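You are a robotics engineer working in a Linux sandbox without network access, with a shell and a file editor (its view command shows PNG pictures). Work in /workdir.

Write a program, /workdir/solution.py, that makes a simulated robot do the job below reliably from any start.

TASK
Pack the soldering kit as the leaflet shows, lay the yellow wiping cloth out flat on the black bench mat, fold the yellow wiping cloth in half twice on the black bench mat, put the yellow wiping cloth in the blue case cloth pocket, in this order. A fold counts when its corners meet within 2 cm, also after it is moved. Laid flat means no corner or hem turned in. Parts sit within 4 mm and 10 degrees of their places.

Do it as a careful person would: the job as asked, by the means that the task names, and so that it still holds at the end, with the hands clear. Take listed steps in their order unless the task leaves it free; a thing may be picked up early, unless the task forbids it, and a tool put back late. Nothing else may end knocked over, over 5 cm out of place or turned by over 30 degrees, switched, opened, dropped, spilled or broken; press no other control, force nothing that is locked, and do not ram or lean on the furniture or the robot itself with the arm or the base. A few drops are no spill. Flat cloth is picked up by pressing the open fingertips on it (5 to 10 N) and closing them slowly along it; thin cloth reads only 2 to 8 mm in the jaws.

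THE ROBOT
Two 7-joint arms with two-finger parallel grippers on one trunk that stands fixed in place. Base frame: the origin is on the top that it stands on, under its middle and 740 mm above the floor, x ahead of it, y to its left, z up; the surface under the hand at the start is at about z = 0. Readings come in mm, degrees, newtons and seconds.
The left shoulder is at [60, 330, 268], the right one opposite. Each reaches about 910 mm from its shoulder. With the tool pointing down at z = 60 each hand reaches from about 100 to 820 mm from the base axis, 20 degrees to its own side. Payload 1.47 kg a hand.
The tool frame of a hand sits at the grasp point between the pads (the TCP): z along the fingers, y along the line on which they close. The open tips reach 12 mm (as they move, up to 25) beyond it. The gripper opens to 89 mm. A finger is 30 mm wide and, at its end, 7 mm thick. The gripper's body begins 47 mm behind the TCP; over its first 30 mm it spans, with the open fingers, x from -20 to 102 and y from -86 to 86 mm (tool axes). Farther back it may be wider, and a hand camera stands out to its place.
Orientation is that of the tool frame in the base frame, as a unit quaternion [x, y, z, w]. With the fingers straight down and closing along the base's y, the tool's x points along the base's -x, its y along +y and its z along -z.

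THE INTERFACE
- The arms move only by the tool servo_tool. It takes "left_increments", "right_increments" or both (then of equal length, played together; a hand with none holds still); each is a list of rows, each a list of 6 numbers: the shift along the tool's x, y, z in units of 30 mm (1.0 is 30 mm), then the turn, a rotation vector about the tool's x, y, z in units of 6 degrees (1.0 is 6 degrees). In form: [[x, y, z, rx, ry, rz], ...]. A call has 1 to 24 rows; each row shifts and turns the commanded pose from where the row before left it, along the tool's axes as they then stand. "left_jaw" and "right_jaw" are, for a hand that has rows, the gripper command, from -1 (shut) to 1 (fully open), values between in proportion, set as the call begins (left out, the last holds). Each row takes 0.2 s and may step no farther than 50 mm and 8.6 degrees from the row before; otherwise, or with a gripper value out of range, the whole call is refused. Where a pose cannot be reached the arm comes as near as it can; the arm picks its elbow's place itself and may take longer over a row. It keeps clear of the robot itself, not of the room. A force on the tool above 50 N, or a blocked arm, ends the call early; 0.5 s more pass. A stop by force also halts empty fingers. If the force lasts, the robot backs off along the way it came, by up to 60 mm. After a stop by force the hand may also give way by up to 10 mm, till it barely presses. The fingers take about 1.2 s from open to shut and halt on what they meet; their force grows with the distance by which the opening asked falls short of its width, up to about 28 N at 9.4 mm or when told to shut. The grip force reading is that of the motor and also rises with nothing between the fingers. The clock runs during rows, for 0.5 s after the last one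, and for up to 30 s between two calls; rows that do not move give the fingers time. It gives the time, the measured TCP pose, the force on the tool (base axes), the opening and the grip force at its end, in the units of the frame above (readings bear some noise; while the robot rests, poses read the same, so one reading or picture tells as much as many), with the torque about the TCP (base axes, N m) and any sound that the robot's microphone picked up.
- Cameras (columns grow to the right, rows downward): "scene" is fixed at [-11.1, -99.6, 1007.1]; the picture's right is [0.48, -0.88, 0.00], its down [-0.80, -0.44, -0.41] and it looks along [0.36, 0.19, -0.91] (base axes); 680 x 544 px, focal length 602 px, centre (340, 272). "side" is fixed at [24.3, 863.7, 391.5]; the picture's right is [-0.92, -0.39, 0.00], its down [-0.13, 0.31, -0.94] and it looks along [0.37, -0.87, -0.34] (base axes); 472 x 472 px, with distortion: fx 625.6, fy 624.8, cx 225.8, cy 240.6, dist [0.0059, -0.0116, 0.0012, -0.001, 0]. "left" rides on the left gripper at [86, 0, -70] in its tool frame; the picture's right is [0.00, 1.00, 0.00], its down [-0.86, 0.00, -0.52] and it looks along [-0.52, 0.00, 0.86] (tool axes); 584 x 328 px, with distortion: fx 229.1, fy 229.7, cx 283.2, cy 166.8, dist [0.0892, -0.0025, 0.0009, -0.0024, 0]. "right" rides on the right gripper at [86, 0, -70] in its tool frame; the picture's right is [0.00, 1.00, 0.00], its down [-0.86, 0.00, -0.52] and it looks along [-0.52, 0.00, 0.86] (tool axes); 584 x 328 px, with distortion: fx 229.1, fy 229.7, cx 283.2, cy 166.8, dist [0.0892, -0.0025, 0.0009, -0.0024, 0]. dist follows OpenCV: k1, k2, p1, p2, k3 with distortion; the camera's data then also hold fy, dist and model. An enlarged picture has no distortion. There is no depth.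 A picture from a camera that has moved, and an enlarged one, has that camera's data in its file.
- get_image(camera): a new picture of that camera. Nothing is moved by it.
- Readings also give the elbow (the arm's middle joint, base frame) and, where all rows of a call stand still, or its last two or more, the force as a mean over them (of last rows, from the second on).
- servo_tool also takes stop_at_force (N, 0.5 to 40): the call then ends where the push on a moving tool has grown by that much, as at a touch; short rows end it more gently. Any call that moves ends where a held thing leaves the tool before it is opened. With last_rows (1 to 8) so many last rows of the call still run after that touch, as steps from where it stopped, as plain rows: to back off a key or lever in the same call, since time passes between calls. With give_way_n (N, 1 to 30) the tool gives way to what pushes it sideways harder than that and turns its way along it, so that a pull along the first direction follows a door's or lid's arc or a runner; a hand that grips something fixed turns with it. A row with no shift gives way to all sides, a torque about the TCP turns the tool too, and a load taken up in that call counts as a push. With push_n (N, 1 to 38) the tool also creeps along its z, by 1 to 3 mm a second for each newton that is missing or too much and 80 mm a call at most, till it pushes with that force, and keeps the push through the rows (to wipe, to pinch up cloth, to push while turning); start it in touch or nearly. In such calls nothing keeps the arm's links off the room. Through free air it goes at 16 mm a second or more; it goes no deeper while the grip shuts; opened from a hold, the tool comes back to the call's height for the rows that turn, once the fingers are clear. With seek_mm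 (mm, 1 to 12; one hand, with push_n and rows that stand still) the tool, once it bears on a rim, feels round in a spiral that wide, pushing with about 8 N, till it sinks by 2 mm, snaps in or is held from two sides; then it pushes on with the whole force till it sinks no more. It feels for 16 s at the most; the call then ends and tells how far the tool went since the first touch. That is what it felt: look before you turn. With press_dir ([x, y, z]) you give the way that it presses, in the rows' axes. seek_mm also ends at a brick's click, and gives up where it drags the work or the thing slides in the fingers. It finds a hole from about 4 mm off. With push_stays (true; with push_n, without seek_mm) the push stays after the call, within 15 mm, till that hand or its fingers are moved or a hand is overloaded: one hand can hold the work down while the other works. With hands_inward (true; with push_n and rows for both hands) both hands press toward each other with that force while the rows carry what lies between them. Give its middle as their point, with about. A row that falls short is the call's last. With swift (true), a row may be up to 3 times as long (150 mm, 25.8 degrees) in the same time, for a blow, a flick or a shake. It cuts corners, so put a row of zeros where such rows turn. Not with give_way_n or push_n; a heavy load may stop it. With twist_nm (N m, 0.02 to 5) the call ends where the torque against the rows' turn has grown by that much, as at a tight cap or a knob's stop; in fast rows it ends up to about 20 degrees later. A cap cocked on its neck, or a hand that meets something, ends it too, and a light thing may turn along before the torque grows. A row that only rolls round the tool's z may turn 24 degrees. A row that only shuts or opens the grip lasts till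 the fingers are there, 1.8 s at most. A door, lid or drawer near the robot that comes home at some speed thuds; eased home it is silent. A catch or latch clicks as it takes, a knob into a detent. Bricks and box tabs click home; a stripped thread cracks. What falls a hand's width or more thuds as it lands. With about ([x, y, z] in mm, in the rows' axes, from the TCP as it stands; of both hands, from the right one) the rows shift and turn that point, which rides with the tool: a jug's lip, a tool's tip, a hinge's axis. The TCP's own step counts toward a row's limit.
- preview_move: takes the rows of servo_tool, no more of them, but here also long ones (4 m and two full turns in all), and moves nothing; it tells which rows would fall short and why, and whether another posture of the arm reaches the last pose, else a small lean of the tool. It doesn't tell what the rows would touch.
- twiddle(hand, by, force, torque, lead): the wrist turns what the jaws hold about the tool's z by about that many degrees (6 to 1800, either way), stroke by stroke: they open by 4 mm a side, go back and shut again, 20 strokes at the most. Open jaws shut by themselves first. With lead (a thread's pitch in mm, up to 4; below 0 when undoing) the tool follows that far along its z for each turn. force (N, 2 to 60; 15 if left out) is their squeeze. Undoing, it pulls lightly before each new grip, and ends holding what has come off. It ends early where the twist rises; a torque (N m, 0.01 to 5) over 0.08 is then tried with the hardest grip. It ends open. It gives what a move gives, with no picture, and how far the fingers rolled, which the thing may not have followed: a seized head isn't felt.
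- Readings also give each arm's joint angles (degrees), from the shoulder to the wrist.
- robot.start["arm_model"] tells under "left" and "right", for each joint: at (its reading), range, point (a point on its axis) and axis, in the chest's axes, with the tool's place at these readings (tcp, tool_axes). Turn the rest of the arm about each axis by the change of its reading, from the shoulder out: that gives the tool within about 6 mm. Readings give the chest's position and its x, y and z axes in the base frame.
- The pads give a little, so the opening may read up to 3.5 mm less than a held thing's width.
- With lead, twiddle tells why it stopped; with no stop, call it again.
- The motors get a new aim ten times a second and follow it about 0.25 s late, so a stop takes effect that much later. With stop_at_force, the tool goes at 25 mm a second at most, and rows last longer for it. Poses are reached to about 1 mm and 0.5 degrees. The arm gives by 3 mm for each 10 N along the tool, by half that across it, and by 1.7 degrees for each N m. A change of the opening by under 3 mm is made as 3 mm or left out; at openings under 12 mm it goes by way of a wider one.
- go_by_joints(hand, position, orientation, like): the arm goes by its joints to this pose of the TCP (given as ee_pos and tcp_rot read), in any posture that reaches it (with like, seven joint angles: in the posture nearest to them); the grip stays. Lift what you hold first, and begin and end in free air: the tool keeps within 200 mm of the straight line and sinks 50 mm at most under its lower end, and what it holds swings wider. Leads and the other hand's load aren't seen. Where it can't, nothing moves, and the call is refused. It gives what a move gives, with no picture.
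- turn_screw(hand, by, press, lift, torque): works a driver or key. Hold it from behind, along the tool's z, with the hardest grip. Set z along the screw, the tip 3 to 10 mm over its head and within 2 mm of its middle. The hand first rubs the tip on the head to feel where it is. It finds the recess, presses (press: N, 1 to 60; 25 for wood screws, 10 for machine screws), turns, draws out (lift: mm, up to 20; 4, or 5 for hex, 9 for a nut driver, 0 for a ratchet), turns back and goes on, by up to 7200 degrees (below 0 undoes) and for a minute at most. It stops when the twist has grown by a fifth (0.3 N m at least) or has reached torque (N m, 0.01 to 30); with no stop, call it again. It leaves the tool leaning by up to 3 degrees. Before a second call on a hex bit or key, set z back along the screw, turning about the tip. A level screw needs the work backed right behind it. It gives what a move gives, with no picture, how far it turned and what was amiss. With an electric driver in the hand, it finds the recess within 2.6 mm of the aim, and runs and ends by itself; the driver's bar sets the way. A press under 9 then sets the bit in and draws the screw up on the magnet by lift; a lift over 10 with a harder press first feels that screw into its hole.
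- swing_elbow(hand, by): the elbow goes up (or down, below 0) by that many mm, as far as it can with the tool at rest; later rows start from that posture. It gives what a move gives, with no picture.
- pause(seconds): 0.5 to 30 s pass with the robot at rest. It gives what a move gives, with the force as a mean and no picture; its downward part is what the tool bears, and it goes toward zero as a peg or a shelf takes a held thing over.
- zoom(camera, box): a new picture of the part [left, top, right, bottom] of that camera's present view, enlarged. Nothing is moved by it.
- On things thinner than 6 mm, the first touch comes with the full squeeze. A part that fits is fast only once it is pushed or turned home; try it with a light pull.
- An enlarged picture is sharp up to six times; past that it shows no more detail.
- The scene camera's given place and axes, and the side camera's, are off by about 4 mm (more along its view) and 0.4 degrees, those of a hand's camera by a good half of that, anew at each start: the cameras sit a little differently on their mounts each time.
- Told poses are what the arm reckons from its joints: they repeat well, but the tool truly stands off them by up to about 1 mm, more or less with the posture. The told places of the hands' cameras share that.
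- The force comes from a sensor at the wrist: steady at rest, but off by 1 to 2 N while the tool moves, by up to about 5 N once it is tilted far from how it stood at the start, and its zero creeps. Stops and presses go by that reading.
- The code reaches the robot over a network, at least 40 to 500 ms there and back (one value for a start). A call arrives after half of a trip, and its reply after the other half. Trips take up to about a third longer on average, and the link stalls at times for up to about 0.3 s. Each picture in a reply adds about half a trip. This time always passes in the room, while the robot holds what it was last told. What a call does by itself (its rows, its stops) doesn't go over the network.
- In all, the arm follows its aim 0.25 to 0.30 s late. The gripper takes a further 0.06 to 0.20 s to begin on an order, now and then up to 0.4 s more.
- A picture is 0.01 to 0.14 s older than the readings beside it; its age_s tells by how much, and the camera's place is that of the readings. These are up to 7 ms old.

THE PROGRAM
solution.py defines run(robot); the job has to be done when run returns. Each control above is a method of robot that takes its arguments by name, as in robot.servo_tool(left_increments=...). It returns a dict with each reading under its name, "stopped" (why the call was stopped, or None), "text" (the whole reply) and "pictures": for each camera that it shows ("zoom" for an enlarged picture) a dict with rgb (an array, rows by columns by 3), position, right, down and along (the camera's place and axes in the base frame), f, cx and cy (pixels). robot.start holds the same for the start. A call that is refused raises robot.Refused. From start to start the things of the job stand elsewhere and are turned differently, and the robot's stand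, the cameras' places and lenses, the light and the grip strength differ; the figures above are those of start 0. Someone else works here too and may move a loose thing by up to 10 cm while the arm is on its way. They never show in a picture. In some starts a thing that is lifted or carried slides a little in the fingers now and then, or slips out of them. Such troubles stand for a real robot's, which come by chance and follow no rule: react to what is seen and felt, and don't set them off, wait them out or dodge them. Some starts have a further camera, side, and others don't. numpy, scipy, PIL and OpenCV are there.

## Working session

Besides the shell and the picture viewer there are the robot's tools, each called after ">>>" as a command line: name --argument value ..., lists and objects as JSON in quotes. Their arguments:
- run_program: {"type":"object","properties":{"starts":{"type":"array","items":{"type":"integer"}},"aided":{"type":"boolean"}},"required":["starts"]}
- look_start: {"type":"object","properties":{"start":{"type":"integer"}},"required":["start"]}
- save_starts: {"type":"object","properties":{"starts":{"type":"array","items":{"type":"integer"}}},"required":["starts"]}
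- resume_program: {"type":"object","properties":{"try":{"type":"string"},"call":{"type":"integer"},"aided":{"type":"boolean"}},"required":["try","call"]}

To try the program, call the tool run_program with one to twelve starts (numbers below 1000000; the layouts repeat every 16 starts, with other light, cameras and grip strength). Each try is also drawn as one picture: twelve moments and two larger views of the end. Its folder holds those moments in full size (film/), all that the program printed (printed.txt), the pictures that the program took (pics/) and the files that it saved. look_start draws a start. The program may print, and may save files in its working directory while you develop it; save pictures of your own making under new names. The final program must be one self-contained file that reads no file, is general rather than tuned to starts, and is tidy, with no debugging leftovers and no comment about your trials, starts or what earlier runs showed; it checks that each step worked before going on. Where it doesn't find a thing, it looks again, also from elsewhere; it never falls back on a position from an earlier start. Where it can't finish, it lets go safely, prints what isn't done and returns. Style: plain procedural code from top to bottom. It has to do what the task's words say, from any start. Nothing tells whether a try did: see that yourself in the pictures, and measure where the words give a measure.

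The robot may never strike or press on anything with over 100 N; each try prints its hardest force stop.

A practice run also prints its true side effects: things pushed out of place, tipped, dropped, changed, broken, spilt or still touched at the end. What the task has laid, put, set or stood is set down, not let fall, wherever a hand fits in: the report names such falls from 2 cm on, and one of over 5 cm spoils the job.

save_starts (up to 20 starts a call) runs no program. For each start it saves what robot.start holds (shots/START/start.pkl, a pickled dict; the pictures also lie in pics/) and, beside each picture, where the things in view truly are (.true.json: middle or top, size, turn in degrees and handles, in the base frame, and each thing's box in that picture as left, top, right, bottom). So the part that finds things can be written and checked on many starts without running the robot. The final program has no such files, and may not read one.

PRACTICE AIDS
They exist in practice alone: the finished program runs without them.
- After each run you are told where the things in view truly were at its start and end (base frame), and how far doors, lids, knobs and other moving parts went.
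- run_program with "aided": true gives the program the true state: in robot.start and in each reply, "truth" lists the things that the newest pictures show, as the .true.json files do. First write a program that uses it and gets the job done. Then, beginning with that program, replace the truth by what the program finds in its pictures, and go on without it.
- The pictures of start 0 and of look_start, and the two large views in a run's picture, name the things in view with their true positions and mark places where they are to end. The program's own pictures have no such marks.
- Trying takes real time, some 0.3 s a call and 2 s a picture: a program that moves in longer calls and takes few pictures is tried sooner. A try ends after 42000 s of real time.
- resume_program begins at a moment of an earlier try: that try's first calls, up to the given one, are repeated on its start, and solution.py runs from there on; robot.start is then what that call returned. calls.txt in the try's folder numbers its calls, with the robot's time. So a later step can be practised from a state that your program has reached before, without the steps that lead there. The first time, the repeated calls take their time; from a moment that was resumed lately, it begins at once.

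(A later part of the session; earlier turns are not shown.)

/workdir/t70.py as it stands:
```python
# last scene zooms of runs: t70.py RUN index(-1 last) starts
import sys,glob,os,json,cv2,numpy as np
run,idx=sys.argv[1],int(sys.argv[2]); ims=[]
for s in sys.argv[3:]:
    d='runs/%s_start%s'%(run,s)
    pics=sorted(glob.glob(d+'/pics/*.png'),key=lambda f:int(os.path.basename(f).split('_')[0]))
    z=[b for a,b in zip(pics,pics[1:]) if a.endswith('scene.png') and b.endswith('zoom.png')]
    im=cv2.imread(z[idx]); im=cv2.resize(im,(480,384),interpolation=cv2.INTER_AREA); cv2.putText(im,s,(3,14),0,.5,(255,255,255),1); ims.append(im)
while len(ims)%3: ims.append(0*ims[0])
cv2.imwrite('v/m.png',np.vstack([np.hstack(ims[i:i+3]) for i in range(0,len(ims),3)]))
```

>>> run_program --starts '[3851,3861,3875,3900,3919,3928,3937,3956,3978,3998,4000,4018]' --aided true

```text
start 3851: the program ran to its end; ended at 701 s after 397 calls; force stops 0; side effects: none; picture: runs/058_start3851/film.png
truly, at the start (base frame, mm): orange gas can middle [417.0, -236.0, 55.0], turned -126.0 degrees; heat gel bottle middle [177.0, -150.0, 40.0], turned 168.0 degrees; red fitting brush middle [275.0, -120.0, 13.0], turned -89.0 degrees; blue fitting brush middle [278.0, -178.0, 13.0], turned -83.0 degrees; small flux tin middle [385.0, -163.0, 18.0], turned 90.0 degrees; green solder reel middle [430.0, -90.0, 23.0], turned 159.0 degrees; red tape spool middle [346.0, -257.0, 14.0], turned 71.0 degrees; brown abrasive block middle [208.0, -238.0, 15.0], turned 170.0 degrees; small olive box middle [268.0, -49.0, 16.0], turned -135.0 degrees; yellow wiping cloth middle [309.0, -421.0, 6.0], its own corners [[175.0, -348.0, 3.0], [167.0, -527.0, 1.0], [441.0, -554.0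, 1.0], [446.0, -320.0, 4.0]], 64% lying open; black bench mat top [322.0, -200.0, 2.0], turned 90.0 degrees; blue case cloth pocket top [431.0, 130.0, 4.0], turned 90.0 degrees; yellow pipe tail middle [363.0, -586.0, 49.0], turned 90.0 degrees; blue pipe tail middle [311.0, -586.0, 49.0], turned 90.0 degrees; soldering kit leaflet middle [595.0, -210.0, 133.0], turned -90.0 degrees; white pipe liner middle [363.0, -634.0, 17.0], turned 90.0 degrees
truly, at the end (base frame, mm): orange gas can middle [316.0, 204.0, 57.0], turned -127.0 degrees; heat gel bottle middle [315.0, 142.0, 42.0], turned 169.0 degrees; red fitting brush middle [315.0, 93.0, 64.0], turned 180.0 degrees; blue fitting brush middle [314.0, 48.0, 64.0], turned -177.0 degrees; small flux tin middle [251.0, 200.0, 20.0], turned 90.0 degrees; green solder reel middle [253.0, 127.0, 25.0], turned 160.0 degrees; red tape spool middle [252.0, 57.0, 16.0], turned 73.0 degrees; brown abrasive block middle [197.0, 178.0, 17.0], turned 90.0 degrees; small olive box middle [196.0, 74.0, 18.0], turned -90.0 degrees; yellow wiping cloth middle [420.0, 126.0, 10.0], its own corners [[489.0, 58.0, 16.0], [488.0, 46.0, 5.0], [488.0, 41.0, 7.0], [485.0, 55.0, 15.0]], 27% lying open; black bench mat top [322.0, -200.0, 2.0], turned 90.0 degrees; blue case cloth pocket top [431.0, 130.0, 4.0], turned 90.0 degrees; pressure reducer leaflet middle [469.0, 605.0, 133.0], turned -90.0 degrees; blue pipe tail middle [311.0, -586.0, 49.0], turned 90.0 degrees; yellow pipe tail middle [363.0, -586.0, 49.0], turned 90.0 degrees; red pipe tail middle [259.0, -586.0, 49.0], turned 90.0 degrees

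start 3861: the program ran to its end; ended at 704 s after 421 calls; force stops 0; side effects: none; picture: runs/058_start3861/film.png
truly, at the start (base frame, mm): orange gas can middle [144.0, -132.0, 54.0], turned -35.0 degrees; heat gel bottle middle [379.0, -120.0, 40.0], turned -20.0 degrees; red fitting brush middle [277.0, -82.0, 13.0], turned -87.0 degrees; blue fitting brush middle [264.0, -140.0, 13.0], turned -89.0 degrees; small flux tin middle [361.0, -231.0, 18.0], turned -56.0 degrees; green solder reel middle [396.0, -12.0, 23.0], turned 59.0 degrees; red tape spool middle [308.0, -8.0, 14.0], turned 142.0 degrees; brown abrasive block middle [266.0, -235.0, 15.0], turned 95.0 degrees; small olive box middle [193.0, 25.0, 16.0], turned -14.0 degrees; yellow wiping cloth middle [296.0, -385.0, 9.0], its own corners [[164.0, -305.0, 3.0], [154.0, -486.0, 1.0], [426.0, -516.0, 1.0], [434.0, -282.0, 3.0]], 64% lying open; black bench mat top [323.0, -150.0, 2.0], turned 90.0 degrees; blue case cloth pocket top [431.0, 180.0, 4.0], turned 90.0 degrees; soldering kit leaflet middle [595.0, -160.0, 133.0], turned -90.0 degrees; blue soldering case middle [345.0, 180.0, 19.0], turned -90.0 degrees; yellow pipe tail middle [363.0, -536.0, 49.0], turned 90.0 degrees; blue pipe tail middle [311.0, -536.0, 49.0], turned 90.0 degrees
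truly, at the end (base frame, mm): orange gas can middle [315.0, 253.0, 57.0], turned -34.0 degrees; heat gel bottle middle [315.0, 193.0, 42.0], turned -19.0 degrees; red fitting brush middle [314.0, 142.0, 64.0], turned 179.0 degrees; blue fitting brush middle [315.0, 98.0, 64.0], turned 48.0 degrees; small flux tin middle [253.0, 250.0, 20.0], turned -56.0 degrees; green solder reel middle [252.0, 177.0, 25.0], turned 59.0 degrees; red tape spool middle [251.0, 108.0, 16.0], turned 156.0 degrees; brown abrasive block middle [197.0, 228.0, 17.0], turned 90.0 degrees; small olive box middle [196.0, 126.0, 18.0], turned -90.0 degrees; yellow wiping cloth middle [416.0, 170.0, 9.0], its own corners [[487.0, 97.0, 17.0], [480.0, 90.0, 5.0], [481.0, 87.0, 7.0], [474.0, 87.0, 11.0]], 26% lying open; black bench mat top [323.0, -150.0, 2.0], turned 90.0 degrees; blue case cloth pocket top [431.0, 180.0, 4.0], turned 90.0 degrees; pressure reducer leaflet middle [469.0, 655.0, 133.0], turned -90.0 degrees; blue pipe tail middle [311.0, -536.0, 49.0], turned 90.0 degrees; yellow pipe tail middle [363.0, -536.0, 49.0], turned 90.0 degrees; red pipe tail middle [259.0, -536.0, 49.0], turned 90.0 degrees

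start 3875: the program ran to its end; ended at 887 s after 538 calls; force stops 0; side effects: none; picture: runs/058_start3875/film.png
truly, at the start (base frame, mm): orange gas can middle [390.0, 125.0, 55.0], turned 40.0 degrees; heat gel bottle middle [376.0, 191.0, 40.0], turned 178.0 degrees; red fitting brush middle [274.0, 161.0, 13.0], turned -105.0 degrees; blue fitting brush middle [271.0, 101.0, 13.0], turned -94.0 degrees; small flux tin middle [361.0, 23.0, 18.0], turned -59.0 degrees; green solder reel middle [417.0, 264.0, 23.0], turned 90.0 degrees; red tape spool middle [172.0, 187.0, 14.0], turned -177.0 degrees; brown abrasive block middle [213.0, 31.0, 15.0], turned -50.0 degrees; small olive box middle [217.0, 251.0, 16.0], turned -154.0 degrees; yellow wiping cloth middle [256.0, -123.0, 10.0], its own corners [[124.0, -45.0, 1.0], [117.0, -227.0, 1.0], [390.0, -250.0, 1.0], [392.0, -16.0, 3.0]], 64% lying open; black bench mat top [323.0, 100.0, 2.0], turned 90.0 degrees; blue case cloth pocket top [431.0, 430.0, 4.0], turned 90.0 degrees; blue soldering case middle [345.0, 430.0, 19.0], turned -90.0 degrees; soldering kit leaflet middle [595.0, 90.0, 133.0], turned -90.0 degrees; yellow pipe tail middle [363.0, -286.0, 49.0], turned 90.0 degrees; blue pipe tail middle [311.0, -286.0, 49.0], turned 90.0 degrees
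truly, at the end (base frame, mm): orange gas can middle [315.0, 505.0, 57.0], turned 40.0 degrees; heat gel bottle middle [315.0, 443.0, 42.0], turned 178.0 degrees; red fitting brush middle [314.0, 392.0, 64.0], turned -180.0 degrees; blue fitting brush middle [314.0, 348.0, 64.0], turned -177.0 degrees; small flux tin middle [254.0, 500.0, 20.0], turned -59.0 degrees; green solder reel middle [253.0, 426.0, 25.0], turned 91.0 degrees; red tape spool middle [253.0, 357.0, 16.0], turned 154.0 degrees; brown abrasive block middle [195.0, 477.0, 17.0], turned -90.0 degrees; small olive box middle [196.0, 374.0, 18.0], turned -90.0 degrees; yellow wiping cloth middle [415.0, 425.0, 9.0], its own corners [[485.0, 359.0, 21.0], [484.0, 343.0, 5.0], [485.0, 339.0, 6.0], [483.0, 357.0, 11.0]], 27% lying open; black bench mat top [323.0, 100.0, 2.0], turned 90.0 degrees; blue case cloth pocket top [431.0, 430.0, 4.0], turned 90.0 degrees; manifold leaflet middle [509.0, -570.0, 133.0], turned -90.0 degrees; push-fit stop end middle [194.0, -559.0, 15.0], turned 90.0 degrees; yellow valve handle middle [188.0, -610.0, 10.0], turned -99.0 degrees; blue soldering case middle [345.0, 430.0, 19.0], turned -90.0 degrees

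start 3900: the program ran to its end; ended at 737 s after 418 calls; force stops 0; side effects: none; picture: runs/058_start3900/film.png
truly, at the start (base frame, mm): orange gas can middle [455.0, -57.0, 55.0], turned 147.0 degrees; heat gel bottle middle [426.0, 22.0, 40.0], turned 18.0 degrees; red fitting brush middle [281.0, 63.0, 13.0], turned -71.0 degrees; blue fitting brush middle [280.0, 0.0, 13.0], turned -90.0 degrees; small flux tin middle [353.0, -80.0, 18.0], turned 10.0 degrees; green solder reel middle [382.0, 130.0, 23.0], turned -97.0 degrees; red tape spool middle [153.0, -70.0, 14.0], turned 13.0 degrees; brown abrasive block middle [244.0, -71.0, 15.0], turned 41.0 degrees; small olive box middle [214.0, 135.0, 16.0], turned -163.0 degrees; yellow wiping cloth middle [309.0, -221.0, 6.0], its own corners [[175.0, -148.0, 3.0], [168.0, -327.0, 1.0], [441.0, -354.0, 1.0], [446.0, -119.0, 4.0]], 64% lying open; black bench mat top [322.0, 0.0, 2.0], turned 90.0 degrees; blue case cloth pocket top [431.0, 330.0, 4.0], turned 90.0 degrees; yellow pipe tail middle [363.0, -386.0, 49.0], turned 90.0 degrees; blue pipe tail middle [311.0, -386.0, 49.0], turned 90.0 degrees; soldering kit leaflet middle [595.0, -10.0, 133.0], turned -90.0 degrees; blue soldering case middle [345.0, 330.0, 19.0], turned -90.0 degrees
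truly, at the end (base frame, mm): orange gas can middle [315.0, 405.0, 57.0], turned 149.0 degrees; heat gel bottle middle [314.0, 343.0, 42.0], turned 17.0 degrees; red fitting brush middle [315.0, 293.0, 64.0], turned -179.0 degrees; blue fitting brush middle [315.0, 248.0, 64.0], turned -178.0 degrees; small flux tin middle [253.0, 400.0, 20.0], turned 12.0 degrees; green solder reel middle [253.0, 327.0, 25.0], turned -98.0 degrees; red tape spool middle [253.0, 258.0, 16.0], turned 15.0 degrees; brown abrasive block middle [197.0, 378.0, 17.0], turned 90.0 degrees; small olive box middle [196.0, 275.0, 18.0], turned -90.0 degrees; yellow wiping cloth middle [420.0, 318.0, 9.0], its own corners [[495.0, 256.0, 20.0], [486.0, 238.0, 5.0], [490.0, 237.0, 6.0], [493.0, 252.0, 12.0]], 26% lying open; black bench mat top [322.0, 0.0, 2.0], turned 90.0 degrees; blue case cloth pocket top [431.0, 330.0, 4.0], turned 90.0 degrees; manifold leaflet middle [509.0, -670.0, 133.0], turned -90.0 degrees; new cartridge middle [205.0, 665.0, 30.0], turned 90.0 degrees; blue pipe tail middle [311.0, -386.0, 49.0], turned 90.0 degrees; yellow pipe tail middle [363.0, -386.0, 49.0], turned 90.0 degrees

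start 3919: the program ran to its end; ended at 615 s after 414 calls; force stops 0; side effects: none; picture: runs/058_start3919/film.png
truly, at the start (base frame, mm): orange gas can middle [439.0, -145.0, 55.0], turned 21.0 degrees; heat gel bottle middle [458.0, 14.0, 40.0], turned 153.0 degrees; red fitting brush middle [272.0, -26.0, 13.0], turned -97.0 degrees; blue fitting brush middle [237.0, -79.0, 13.0], turned -85.0 degrees; small flux tin middle [353.0, -159.0, 18.0], turned -89.0 degrees; green solder reel middle [388.0, -37.0, 23.0], turned -59.0 degrees; red tape spool middle [203.0, 37.0, 14.0], turned -10.0 degrees; brown abrasive block middle [301.0, 50.0, 15.0], turned -175.0 degrees; small olive box middle [260.0, -192.0, 16.0], turned -12.0 degrees; yellow wiping cloth middle [309.0, -321.0, 6.0], its own corners [[175.0, -248.0, 3.0], [168.0, -427.0, 1.0], [441.0, -454.0, 1.0], [446.0, -219.0, 4.0]], 64% lying open; black bench mat top [323.0, -100.0, 2.0], turned 90.0 degrees; blue case cloth pocket top [431.0, 230.0, 4.0], turned 90.0 degrees; soldering kit leaflet middle [595.0, -110.0, 133.0], turned -90.0 degrees; blue soldering case middle [345.0, 230.0, 19.0], turned -90.0 degrees; yellow pipe tail middle [363.0, -486.0, 49.0], turned 90.0 degrees; blue pipe tail middle [311.0, -486.0, 49.0], turned 90.0 degrees
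truly, at the end (base frame, mm): orange gas can middle [315.0, 304.0, 57.0], turned 21.0 degrees; heat gel bottle middle [316.0, 243.0, 42.0], turned 153.0 degrees; red fitting brush middle [315.0, 193.0, 64.0], turned 179.0 degrees; blue fitting brush middle [316.0, 148.0, 64.0], turned -180.0 degrees; small flux tin middle [251.0, 300.0, 20.0], turned -90.0 degrees; green solder reel middle [253.0, 226.0, 25.0], turned -59.0 degrees; red tape spool middle [254.0, 157.0, 16.0], turned -11.0 degrees; brown abrasive block middle [196.0, 279.0, 17.0], turned 90.0 degrees; small olive box middle [195.0, 175.0, 18.0], turned -90.0 degrees; yellow wiping cloth middle [423.0, 219.0, 9.0], its own corners [[513.0, 181.0, 10.0], [486.0, 131.0, 5.0], [492.0, 130.0, 5.0], [502.0, 159.0, 9.0]], 29% lying open; black bench mat top [323.0, -100.0, 2.0], turned 90.0 degrees; blue case cloth pocket top [431.0, 230.0, 4.0], turned 90.0 degrees; blue pipe tail middle [311.0, -486.0, 49.0], turned 90.0 degrees; pressure reducer leaflet middle [468.0, 705.0, 133.0], turned -90.0 degrees; yellow pipe tail middle [363.0, -486.0, 49.0], turned 90.0 degrees; red pipe tail middle [259.0, -486.0, 49.0], turned 90.0 degrees

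start 3928: the program ran to its end; ended at 791 s after 556 calls; force stops 0; side effects: none; picture: runs/058_start3928/film.png
truly, at the start (base frame, mm): orange gas can middle [393.0, 208.0, 55.0], turned 156.0 degrees; heat gel bottle middle [258.0, 232.0, 40.0], turned -124.0 degrees; red fitting brush middle [275.0, 175.0, 13.0], turned -90.0 degrees; blue fitting brush middle [279.0, 135.0, 13.0], turned -90.0 degrees; small flux tin middle [440.0, 26.0, 18.0], turned -74.0 degrees; green solder reel middle [411.0, 129.0, 23.0], turned -109.0 degrees; red tape spool middle [297.0, 6.0, 14.0], turned -52.0 degrees; brown abrasive block middle [185.0, 56.0, 15.0], turned 13.0 degrees; small olive box middle [153.0, 169.0, 16.0], turned -138.0 degrees; yellow wiping cloth middle [261.0, -132.0, 9.0], its own corners [[128.0, -57.0, 1.0], [123.0, -240.0, 1.0], [396.0, -259.0, 1.0], [395.0, -24.0, 3.0]], 63% lying open; black bench mat top [323.0, 100.0, 2.0], turned 90.0 degrees; blue case cloth pocket top [431.0, 430.0, 4.0], turned 90.0 degrees; soldering kit leaflet middle [595.0, 90.0, 133.0], turned -90.0 degrees; yellow pipe tail middle [363.0, -286.0, 49.0], turned 90.0 degrees; blue soldering case middle [345.0, 430.0, 19.0], turned -90.0 degrees; blue pipe tail middle [311.0, -286.0, 49.0], turned 90.0 degrees
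truly, at the end (base frame, mm): orange gas can middle [315.0, 504.0, 57.0], turned 156.0 degrees; heat gel bottle middle [314.0, 442.0, 42.0], turned -123.0 degrees; red fitting brush middle [314.0, 391.0, 64.0], turned 180.0 degrees; blue fitting brush middle [315.0, 348.0, 64.0], turned -158.0 degrees; small flux tin middle [252.0, 500.0, 20.0], turned -74.0 degrees; green solder reel middle [252.0, 426.0, 25.0], turned -109.0 degrees; red tape spool middle [252.0, 357.0, 16.0], turned -51.0 degrees; brown abrasive block middle [197.0, 477.0, 17.0], turned 90.0 degrees; small olive box middle [196.0, 375.0, 18.0], turned 90.0 degrees; yellow wiping cloth middle [418.0, 418.0, 10.0], its own corners [[481.0, 345.0, 24.0], [478.0, 332.0, 5.0], [487.0, 336.0, 5.0], [472.0, 336.0, 10.0]], 26% lying open; black bench mat top [323.0, 100.0, 2.0], turned 90.0 degrees; blue case cloth pocket top [432.0, 430.0, 4.0], turned 90.0 degrees; manifold leaflet middle [509.0, -570.0, 133.0], turned -90.0 degrees; yellow valve handle middle [188.0, -610.0, 10.0], turned -99.0 degrees; blue soldering case middle [345.0, 430.0, 19.0], turned -90.0 degrees; new cartridge middle [205.0, 765.0, 30.0], turned 90.0 degrees

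start 3937: the program ran to its end; ended at 668 s after 421 calls; force stops 0; side effects: none; picture: runs/058_start3937/film.png
truly, at the start (base frame, mm): orange gas can middle [440.0, -15.0, 55.0], turned 139.0 degrees; heat gel bottle middle [247.0, -41.0, 40.0], turned -171.0 degrees; red fitting brush middle [275.0, 75.0, 13.0], turned -90.0 degrees; blue fitting brush middle [287.0, 26.0, 13.0], turned -93.0 degrees; small flux tin middle [424.0, 115.0, 18.0], turned -41.0 degrees; green solder reel middle [227.0, 134.0, 23.0], turned 167.0 degrees; red tape spool middle [327.0, 139.0, 14.0], turned 10.0 degrees; brown abrasive block middle [147.0, 41.0, 15.0], turned 78.0 degrees; small olive box middle [148.0, 140.0, 16.0], turned -98.0 degrees; yellow wiping cloth middle [303.0, -231.0, 9.0], its own corners [[169.0, -156.0, 3.0], [162.0, -336.0, 1.0], [435.0, -362.0, 1.0], [440.0, -127.0, 3.0]], 64% lying open; black bench mat top [322.0, 0.0, 2.0], turned 90.0 degrees; blue case cloth pocket top [431.0, 330.0, 4.0], turned 90.0 degrees; soldering kit leaflet middle [595.0, -10.0, 133.0], turned -90.0 degrees; yellow pipe tail middle [363.0, -386.0, 49.0], turned 90.0 degrees; blue pipe tail middle [311.0, -386.0, 49.0], turned 90.0 degrees; blue soldering case middle [345.0, 330.0, 19.0], turned -90.0 degrees
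truly, at the end (base frame, mm): orange gas can middle [314.0, 405.0, 57.0], turned 138.0 degrees; heat gel bottle middle [314.0, 343.0, 42.0], turned -171.0 degrees; red fitting brush middle [314.0, 291.0, 64.0], turned -179.0 degrees; blue fitting brush middle [315.0, 247.0, 64.0], turned -179.0 degrees; small flux tin middle [253.0, 400.0, 20.0], turned -41.0 degrees; green solder reel middle [252.0, 326.0, 25.0], turned 167.0 degrees; red tape spool middle [252.0, 257.0, 16.0], turned 11.0 degrees; brown abrasive block middle [197.0, 378.0, 17.0], turned 89.0 degrees; small olive box middle [195.0, 275.0, 18.0], turned -89.0 degrees; yellow wiping cloth middle [416.0, 328.0, 10.0], its own corners [[488.0, 259.0, 23.0], [477.0, 244.0, 5.0], [479.0, 243.0, 6.0], [485.0, 254.0, 11.0]], 26% lying open; black bench mat top [322.0, 0.0, 2.0], turned 90.0 degrees; blue case cloth pocket top [431.0, 330.0, 4.0], turned 90.0 degrees; manifold leaflet middle [509.0, -670.0, 133.0], turned -90.0 degrees; new cartridge middle [205.0, 665.0, 30.0], turned 90.0 degrees; push-fit stop end middle [194.0, -553.0, 15.0], turned 90.0 degrees; blue pipe tail middle [311.0, -386.0, 49.0], turned 90.0 degrees

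start 3956: the program ran to its end; ended at 731 s after 411 calls; force stops 1, the hardest at 50 N; side effects: none; picture: runs/058_start3956/film.png
truly, at the start (base frame, mm): orange gas can middle [437.0, 115.0, 55.0], turned 47.0 degrees; heat gel bottle middle [234.0, 137.0, 40.0], turned 13.0 degrees; red fitting brush middle [278.0, 68.0, 13.0], turned -98.0 degrees; blue fitting brush middle [273.0, 4.0, 13.0], turned -80.0 degrees; small flux tin middle [424.0, -73.0, 18.0], turned 137.0 degrees; green solder reel middle [349.0, 143.0, 23.0], turned -91.0 degrees; red tape spool middle [253.0, -90.0, 14.0], turned -122.0 degrees; brown abrasive block middle [158.0, 26.0, 15.0], turned -56.0 degrees; small olive box middle [383.0, 38.0, 16.0], turned 100.0 degrees; yellow wiping cloth middle [309.0, -221.0, 6.0], its own corners [[175.0, -148.0, 3.0], [168.0, -327.0, 1.0], [441.0, -354.0, 1.0], [446.0, -119.0, 4.0]], 64% lying open; black bench mat top [322.0, 0.0, 2.0], turned 90.0 degrees; blue case cloth pocket top [431.0, 330.0, 4.0], turned 90.0 degrees; soldering kit leaflet middle [595.0, -10.0, 133.0], turned -90.0 degrees; blue soldering case middle [345.0, 330.0, 19.0], turned -90.0 degrees; yellow pipe tail middle [363.0, -386.0, 49.0], turned 90.0 degrees; blue pipe tail middle [311.0, -386.0, 49.0], turned 90.0 degrees
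truly, at the end (base frame, mm): orange gas can middle [315.0, 405.0, 57.0], turned 46.0 degrees; heat gel bottle middle [315.0, 343.0, 42.0], turned 13.0 degrees; red fitting brush middle [315.0, 292.0, 64.0], turned -176.0 degrees; blue fitting brush middle [315.0, 247.0, 64.0], turned -176.0 degrees; small flux tin middle [253.0, 400.0, 20.0], turned 136.0 degrees; green solder reel middle [252.0, 326.0, 25.0], turned -91.0 degrees; red tape spool middle [253.0, 257.0, 16.0], turned -108.0 degrees; brown abrasive block middle [195.0, 378.0, 17.0], turned -90.0 degrees; small olive box middle [196.0, 274.0, 18.0], turned 90.0 degrees; yellow wiping cloth middle [416.0, 319.0, 9.0], its own corners [[488.0, 251.0, 19.0], [482.0, 237.0, 5.0], [482.0, 233.0, 6.0], [482.0, 246.0, 12.0]], 26% lying open; black bench mat top [322.0, 0.0, 2.0], turned 90.0 degrees; blue case cloth pocket top [431.0, 330.0, 4.0], turned 90.0 degrees; manifold leaflet middle [509.0, -670.0, 133.0], turned -90.0 degrees; new cartridge middle [205.0, 665.0, 30.0], turned 90.0 degrees; push-fit stop end middle [194.0, -553.0, 15.0], turned 90.0 degrees; blue pipe tail middle [311.0, -386.0, 49.0], turned 90.0 degrees

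start 3978: the program ran to its end; ended at 746 s after 408 calls; force stops 0; side effects: none; picture: runs/058_start3978/film.png
truly, at the start (base frame, mm): orange gas can middle [400.0, 23.0, 55.0], turned 100.0 degrees; heat gel bottle middle [413.0, 119.0, 40.0], turned 48.0 degrees; red fitting brush middle [272.0, 64.0, 13.0], turned -105.0 degrees; blue fitting brush middle [273.0, -33.0, 13.0], turned -107.0 degrees; small flux tin middle [423.0, -59.0, 18.0], turned -27.0 degrees; green solder reel middle [290.0, 145.0, 23.0], turned 38.0 degrees; red tape spool middle [149.0, 45.0, 14.0], turned -128.0 degrees; brown abrasive block middle [146.0, -36.0, 15.0], turned 162.0 degrees; small olive box middle [182.0, 160.0, 16.0], turned 69.0 degrees; yellow wiping cloth middle [309.0, -221.0, 6.0], its own corners [[175.0, -148.0, 3.0], [167.0, -327.0, 1.0], [441.0, -354.0, 1.0], [446.0, -120.0, 4.0]], 64% lying open; black bench mat top [322.0, 0.0, 2.0], turned 90.0 degrees; blue case cloth pocket top [431.0, 330.0, 4.0], turned 90.0 degrees; soldering kit leaflet middle [595.0, -10.0, 133.0], turned -90.0 degrees; blue soldering case middle [345.0, 330.0, 19.0], turned -90.0 degrees; yellow pipe tail middle [363.0, -386.0, 49.0], turned 90.0 degrees; blue pipe tail middle [311.0, -386.0, 49.0], turned 90.0 degrees
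truly, at the end (base frame, mm): orange gas can middle [314.0, 405.0, 57.0], turned 100.0 degrees; heat gel bottle middle [315.0, 343.0, 42.0], turned 49.0 degrees; red fitting brush middle [315.0, 293.0, 64.0], turned 179.0 degrees; blue fitting brush middle [314.0, 249.0, 64.0], turned 180.0 degrees; small flux tin middle [252.0, 400.0, 20.0], turned -28.0 degrees; green solder reel middle [252.0, 326.0, 25.0], turned 38.0 degrees; red tape spool middle [252.0, 258.0, 16.0], turned -130.0 degrees; brown abrasive block middle [197.0, 378.0, 17.0], turned 91.0 degrees; small olive box middle [196.0, 276.0, 18.0], turned 90.0 degrees; yellow wiping cloth middle [415.0, 325.0, 9.0], its own corners [[485.0, 257.0, 20.0], [479.0, 241.0, 5.0], [482.0, 241.0, 7.0], [479.0, 249.0, 12.0]], 26% lying open; black bench mat top [322.0, 0.0, 2.0], turned 90.0 degrees; blue case cloth pocket top [431.0, 330.0, 4.0], turned 90.0 degrees; manifold leaflet middle [509.0, -670.0, 133.0], turned -90.0 degrees; new cartridge middle [205.0, 665.0, 30.0], turned 90.0 degrees; blue pipe tail middle [311.0, -386.0, 49.0], turned 90.0 degrees; yellow pipe tail middle [363.0, -386.0, 49.0], turned 90.0 degrees

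start 3998: the program ran to its end; ended at 731 s after 413 calls; force stops 0; side effects: none; picture: runs/058_start3998/film.png
truly, at the start (base frame, mm): orange gas can middle [407.0, 72.0, 55.0], turned -15.0 degrees; heat gel bottle middle [372.0, 142.0, 40.0], turned 36.0 degrees; red fitting brush middle [303.0, 54.0, 13.0], turned -81.0 degrees; blue fitting brush middle [368.0, -4.0, 13.0], turned -90.0 degrees; small flux tin middle [161.0, 74.0, 18.0], turned 126.0 degrees; green solder reel middle [298.0, 134.0, 23.0], turned 163.0 degrees; red tape spool middle [263.0, -79.0, 14.0], turned -82.0 degrees; brown abrasive block middle [201.0, -99.0, 15.0], turned -98.0 degrees; small olive box middle [215.0, 148.0, 16.0], turned -6.0 degrees; yellow wiping cloth middle [335.0, -220.0, 10.0], its own corners [[215.0, -136.0, 16.0], [192.0, -320.0, 1.0], [464.0, -350.0, 1.0], [475.0, -121.0, 3.0]], 64% lying open; black bench mat top [322.0, 0.0, 2.0], turned 90.0 degrees; blue case cloth pocket top [431.0, 330.0, 4.0], turned 90.0 degrees; soldering kit leaflet middle [595.0, -10.0, 133.0], turned -90.0 degrees; blue soldering case middle [345.0, 330.0, 19.0], turned -90.0 degrees; yellow pipe tail middle [363.0, -386.0, 49.0], turned 90.0 degrees; blue pipe tail middle [311.0, -386.0, 49.0], turned 90.0 degrees
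truly, at the end (base frame, mm): orange gas can middle [315.0, 405.0, 57.0], turned -15.0 degrees; heat gel bottle middle [316.0, 343.0, 42.0], turned 35.0 degrees; red fitting brush middle [314.0, 292.0, 64.0], turned -154.0 degrees; blue fitting brush middle [314.0, 247.0, 64.0], turned -179.0 degrees; small flux tin middle [252.0, 399.0, 20.0], turned 127.0 degrees; green solder reel middle [251.0, 326.0, 25.0], turned 163.0 degrees; red tape spool middle [252.0, 257.0, 16.0], turned -81.0 degrees; brown abrasive block middle [196.0, 377.0, 17.0], turned -91.0 degrees; small olive box middle [196.0, 275.0, 18.0], turned -90.0 degrees; yellow wiping cloth middle [424.0, 321.0, 10.0], its own corners [[502.0, 258.0, 17.0], [482.0, 236.0, 6.0], [503.0, 255.0, 5.0], [500.0, 254.0, 10.0]], 26% lying open; black bench mat top [322.0, 0.0, 2.0], turned 90.0 degrees; blue case cloth pocket top [431.0, 330.0, 4.0], turned 90.0 degrees; manifold leaflet middle [509.0, -670.0, 133.0], turned -90.0 degrees; new cartridge middle [205.0, 665.0, 30.0], turned 90.0 degrees; blue pipe tail middle [311.0, -386.0, 49.0], turned 90.0 degrees; yellow pipe tail middle [363.0, -386.0, 49.0], turned 90.0 degrees

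start 4000: the program ran to its end; ended at 655 s after 419 calls; force stops 0; side effects: none; picture: runs/058_start4000/film.png
truly, at the start (base frame, mm): orange gas can middle [416.0, -84.0, 55.0], turned -84.0 degrees; heat gel bottle middle [418.0, 152.0, 40.0], turned -45.0 degrees; red fitting brush middle [262.0, 80.0, 13.0], turned -93.0 degrees; blue fitting brush middle [235.0, 25.0, 13.0], turned -85.0 degrees; small flux tin middle [388.0, 42.0, 18.0], turned 101.0 degrees; green solder reel middle [335.0, 143.0, 23.0], turned 116.0 degrees; red tape spool middle [408.0, -26.0, 14.0], turned -177.0 degrees; brown abrasive block middle [288.0, -53.0, 15.0], turned -81.0 degrees; small olive box middle [221.0, 144.0, 16.0], turned 37.0 degrees; yellow wiping cloth middle [309.0, -221.0, 6.0], its own corners [[175.0, -148.0, 3.0], [167.0, -327.0, 1.0], [441.0, -354.0, 1.0], [446.0, -120.0, 4.0]], 64% lying open; black bench mat top [322.0, 0.0, 2.0], turned 90.0 degrees; blue case cloth pocket top [431.0, 330.0, 4.0], turned 90.0 degrees; blue soldering case middle [345.0, 330.0, 19.0], turned -90.0 degrees; soldering kit leaflet middle [595.0, -10.0, 133.0], turned -90.0 degrees; yellow pipe tail middle [363.0, -386.0, 49.0], turned 90.0 degrees; blue pipe tail middle [311.0, -386.0, 49.0], turned 90.0 degrees
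truly, at the end (base frame, mm): orange gas can middle [315.0, 405.0, 57.0], turned -84.0 degrees; heat gel bottle middle [315.0, 343.0, 42.0], turned -45.0 degrees; red fitting brush middle [314.0, 292.0, 64.0], turned -178.0 degrees; blue fitting brush middle [314.0, 248.0, 64.0], turned -179.0 degrees; small flux tin middle [252.0, 400.0, 20.0], turned 104.0 degrees; green solder reel middle [253.0, 326.0, 25.0], turned 117.0 degrees; red tape spool middle [253.0, 258.0, 16.0], turned -146.0 degrees; brown abrasive block middle [196.0, 378.0, 17.0], turned -90.0 degrees; small olive box middle [196.0, 276.0, 18.0], turned 90.0 degrees; yellow wiping cloth middle [417.0, 314.0, 9.0], its own corners [[484.0, 243.0, 22.0], [483.0, 236.0, 5.0], [485.0, 234.0, 7.0], [472.0, 226.0, 12.0]], 26% lying open; black bench mat top [322.0, 0.0, 2.0], turned 90.0 degrees; blue case cloth pocket top [431.0, 330.0, 4.0], turned 90.0 degrees; manifold leaflet middle [509.0, -670.0, 133.0], turned -90.0 degrees; new cartridge middle [205.0, 665.0, 30.0], turned 90.0 degrees; blue pipe tail middle [311.0, -386.0, 49.0], turned 90.0 degrees; yellow pipe tail middle [363.0, -386.0, 49.0], turned 90.0 degrees

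start 4018: the program ran to its end; ended at 647 s after 411 calls; force stops 0; side effects: none; picture: runs/058_start4018/film.png
truly, at the start (base frame, mm): orange gas can middle [353.0, -46.0, 55.0], turned 63.0 degrees; heat gel bottle middle [300.0, 157.0, 40.0], turned 151.0 degrees; red fitting brush middle [269.0, 68.0, 13.0], turned -103.0 degrees; blue fitting brush middle [240.0, -13.0, 13.0], turned -92.0 degrees; small flux tin middle [386.0, 68.0, 18.0], turned -91.0 degrees; green solder reel middle [393.0, 159.0, 23.0], turned 167.0 degrees; red tape spool middle [424.0, -3.0, 14.0], turned -36.0 degrees; brown abrasive block middle [174.0, -62.0, 15.0], turned -7.0 degrees; small olive box middle [197.0, 145.0, 16.0], turned -27.0 degrees; yellow wiping cloth middle [309.0, -221.0, 6.0], its own corners [[175.0, -148.0, 3.0], [167.0, -327.0, 1.0], [441.0, -354.0, 1.0], [446.0, -120.0, 4.0]], 64% lying open; black bench mat top [322.0, 0.0, 2.0], turned 90.0 degrees; blue case cloth pocket top [431.0, 330.0, 4.0], turned 90.0 degrees; soldering kit leaflet middle [595.0, -10.0, 133.0], turned -90.0 degrees; blue soldering case middle [345.0, 330.0, 19.0], turned -90.0 degrees; yellow pipe tail middle [363.0, -386.0, 49.0], turned 90.0 degrees; blue pipe tail middle [311.0, -386.0, 49.0], turned 90.0 degrees
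truly, at the end (base frame, mm): orange gas can middle [316.0, 405.0, 57.0], turned 63.0 degrees; heat gel bottle middle [315.0, 343.0, 42.0], turned 151.0 degrees; red fitting brush middle [315.0, 292.0, 64.0], turned -179.0 degrees; blue fitting brush middle [315.0, 248.0, 64.0], turned -175.0 degrees; small flux tin middle [253.0, 400.0, 20.0], turned -93.0 degrees; green solder reel middle [252.0, 325.0, 25.0], turned 168.0 degrees; red tape spool middle [253.0, 257.0, 16.0], turned -37.0 degrees; brown abrasive block middle [196.0, 379.0, 17.0], turned -90.0 degrees; small olive box middle [195.0, 274.0, 18.0], turned -90.0 degrees; yellow wiping cloth middle [419.0, 321.0, 9.0], its own corners [[495.0, 256.0, 18.0], [482.0, 236.0, 5.0], [486.0, 237.0, 6.0], [490.0, 251.0, 12.0]], 27% lying open; black bench mat top [322.0, 0.0, 2.0], turned 90.0 degrees; blue case cloth pocket top [432.0, 330.0, 4.0], turned 90.0 degrees; manifold leaflet middle [509.0, -670.0, 133.0], turned -90.0 degrees; new cartridge middle [205.0, 665.0, 30.0], turned 90.0 degrees; blue pipe tail middle [311.0, -386.0, 49.0], turned 90.0 degrees; yellow pipe tail middle [363.0, -386.0, 49.0], turned 90.0 degrees
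```

```bash
cd /workdir; cp -r src bak/src_058; K=shift,more,reach2,along2,reach4,lead ./cl5.sh 058 3851 3937 3861 3956 3875 3978 3900 3998 3919 4000 3928 4018 | sed "s/'//g"
```

```text
3851 {shift: 12, more: 0, reach2: 40, along2: 82, reach4: 36, lead: 0} 
   A(121 170 3) B(123 -167 3) C(124 -172 4) D(121 164 5) FOLDED g0 r40 o4.9 last[  41.4 -129.2] s20 
   A(118 -163 26) B(123 -167 3) C(125 -172 4) D(119 -170 12) FOLDED o3.8 s8 
   A(167 258 16) B(166 246 5) C(166 241 7) D(163 255 15) STOWED
3937 {shift: 12, more: 0, reach2: 40, along2: 82, reach4: 36, lead: 0} 
   A(120 169 3) B(123 -169 3) C(126 -172 4) D(122 163 3) FOLDED g0 r40 o4.8 last[  44.2 -129.5] s20 
   A(121 -158 30) B(123 -169 3) C(126 -173 4) D(125 -170 20) FOLDED o3.9 s8 
   A(165 259 23) B(154 244 5) C(156 243 6) D(162 254 11) STOWED
3861 {shift: 12, more: 25, reach2: 36, along2: 82, reach4: 43, lead: 30} 
   A(95 169 3) B(96 -168 3) C(101 -172 3) D(95 165 5) FOLDED g0 r36 o5.5 last[  18.4 -132.2] s20 
   A(93 -165 28) B(96 -168 3) C(102 -170 4) D(96 -175 14) FOLDED o4.0 s8 
   A(165 247 17) B(158 240 5) C(159 237 7) D(152 237 11) STOWED
3956 {shift: 12, more: 25, reach2: 36, along2: 82, reach4: 43, lead: 30} 
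   A(95 170 3) B(98 -167 3) C(101 -172 4) D(94 166 5) FOLDED g0 r36 o5.6 last[  19.3 -133.5] s20 
   A(93 -163 28) B(98 -167 3) C(102 -170 4) D(97 -173 10) FOLDED o4.3 s8 
   A(165 251 19) B(159 237 5) C(159 233 6) D(159 246 12) STOWED
3875 {shift: 6, more: 0, reach2: 36, along2: 76, reach4: 36, lead: 30} 
   A(119 173 3) B(123 -165 3) C(125 -174 3) D(118 164 8) FOLDED g0 r36 o6.7 last[  48.3 -135.5] s20 
   A(115 -170 26) B(123 -165 3) C(127 -172 3) D(118 -174 8) FOLDED o4.8 s8 
   A(162 259 21) B(161 243 5) C(162 239 6) D(160 257 11) STOWED
3978 {shift: 6, more: 0, reach2: 36, along2: 76, reach4: 36, lead: 30} 
   A(121 166 3) B(119 -174 3) C(125 -173 3) D(120 164 5) FOLDED g0 r36 o5.9 last[  49.3 -132.5] s20 
   A(122 -162 29) B(119 -174 3) C(125 -173 4) D(124 -175 12) FOLDED o4.1 s8 
   A(162 256 20) B(156 240 5) C(159 240 7) D(156 248 12) STOWED
3900 {shift: 12, more: 25, reach2: 40, along2: 76, reach4: 43, lead: 0} 
   A(95 169 3) B(93 -169 3) C(99 -175 3) D(94 162 6) FOLDED g0 r40 o5.3 last[  24.5 -131. ] s20 
   A(90 -156 35) B(93 -169 3) C(100 -174 4) D(95 -174 13) FOLDED o4.6 s8 
   A(171 255 20) B(162 237 5) C(166 236 6) D(169 251 12) STOWED
3998 {shift: 12, more: 25, reach2: 40, along2: 76, reach4: 43, lead: 0} 
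   A(96 170 3) B(94 -165 3) C(101 -173 3) D(97 164 5) FOLDED g0 r40 o5.0 last[  26.5 -130. ] s20 
   A(97 -168 22) B(94 -165 3) C(102 -171 3) D(100 -172 11) FOLDED o4.7 s8 
   A(179 258 17) B(159 236 6) C(180 255 5) D(177 254 10) STOWED
3919 {shift: 12, more: 0, reach2: 33, along2: 82, reach4: 36, lead: 30} 
   A(118 170 3) B(122 -165 3) C(126 -172 3) D(117 166 5) FOLDED g0 r33 o2.4 s0 
   A(104 170 3) B(122 -165 3) C(129 -165 3) D(107 171 3) g5 r38 o3.3 last[  46.3 -120.3] s20 
   A(134 -138 15) B(122 -165 3) C(130 -164 3) D(138 -151 11) FOLDED o3.5 s8 
   A(190 280 10) B(163 230 5) C(169 229 5) D(179 258 9) STOWED
4000 {shift: 12, more: 0, reach2: 33, along2: 82, reach4: 36, lead: 30} 
   A(120 166 3) B(122 -170 3) C(124 -175 4) D(121 161 4) FOLDED g0 r33 o3.2 last[  42.5 -138. ] s20 
   A(109 -170 29) B(123 -169 3) C(129 -169 4) D(114 -186 8) FOLDED o10.3 s8 
   A(161 242 22) B(160 235 5) C(162 233 7) D(149 225 12) STOWED
3928 {shift: 6, more: 25, reach2: 40, along2: 82, reach4: 43, lead: 30} 
   A(94 172 3) B(97 -162 3) C(100 -173 3) D(95 166 7) FOLDED g0 r40 OFF 150 None {right: array([-5.2, -0.6, -1.9,  0 
   A(94 172 3) B(97 -162 3) C(100 -173 3) D(95 166 7) g0 r38 o8.5 s0 
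   A(90 172 3) B(97 -162 3) C(101 -171 3) D(91 168 6) g11 r38 o8.5 s0 
   A(88 170 3) B(97 -162 3) C(101 -169 3) D(87 169 5) g11 r36 o3.2 last[  29.6 -117. ] s20 
   A(93 -165 25) B(97 -162 3) C(104 -166 3) D(92 -176 6) FOLDED o3.5 s8 
   A(158 246 24) B(155 233 5) C(164 237 5) D(149 237 10) STOWED
4018 {shift: 6, more: 25, reach2: 40, along2: 82, reach4: 43, lead: 30} 
   A(96 166 3) B(98 -171 3) C(103 -175 3) D(96 162 5) FOLDED g0 r40 o5.5 last[  21.4 -132.2] s20 
   A(98 -162 27) B(99 -171 3) C(104 -173 4) D(102 -171 14) FOLDED o4.3 s8 
   A(171 255 18) B(158 235 5) C(162 236 6) D(166 250 12) STOWED
```

```bash
cd /workdir; python3 t70.py 058 -2 3851 3937 3861 3875 3928 4000; cp v/m.png v/m1.png; python3 t70.py 058 -1 3851 3937 3861 3875 3928 4000; python3 -c "
import cv2,numpy as np
a=cv2.imread('v/m1.png');b=cv2.imread('v/m.png');cv2.imwrite('v/m.png',np.vstack([a,b[:384]]))"
```

```text
(no output)
```

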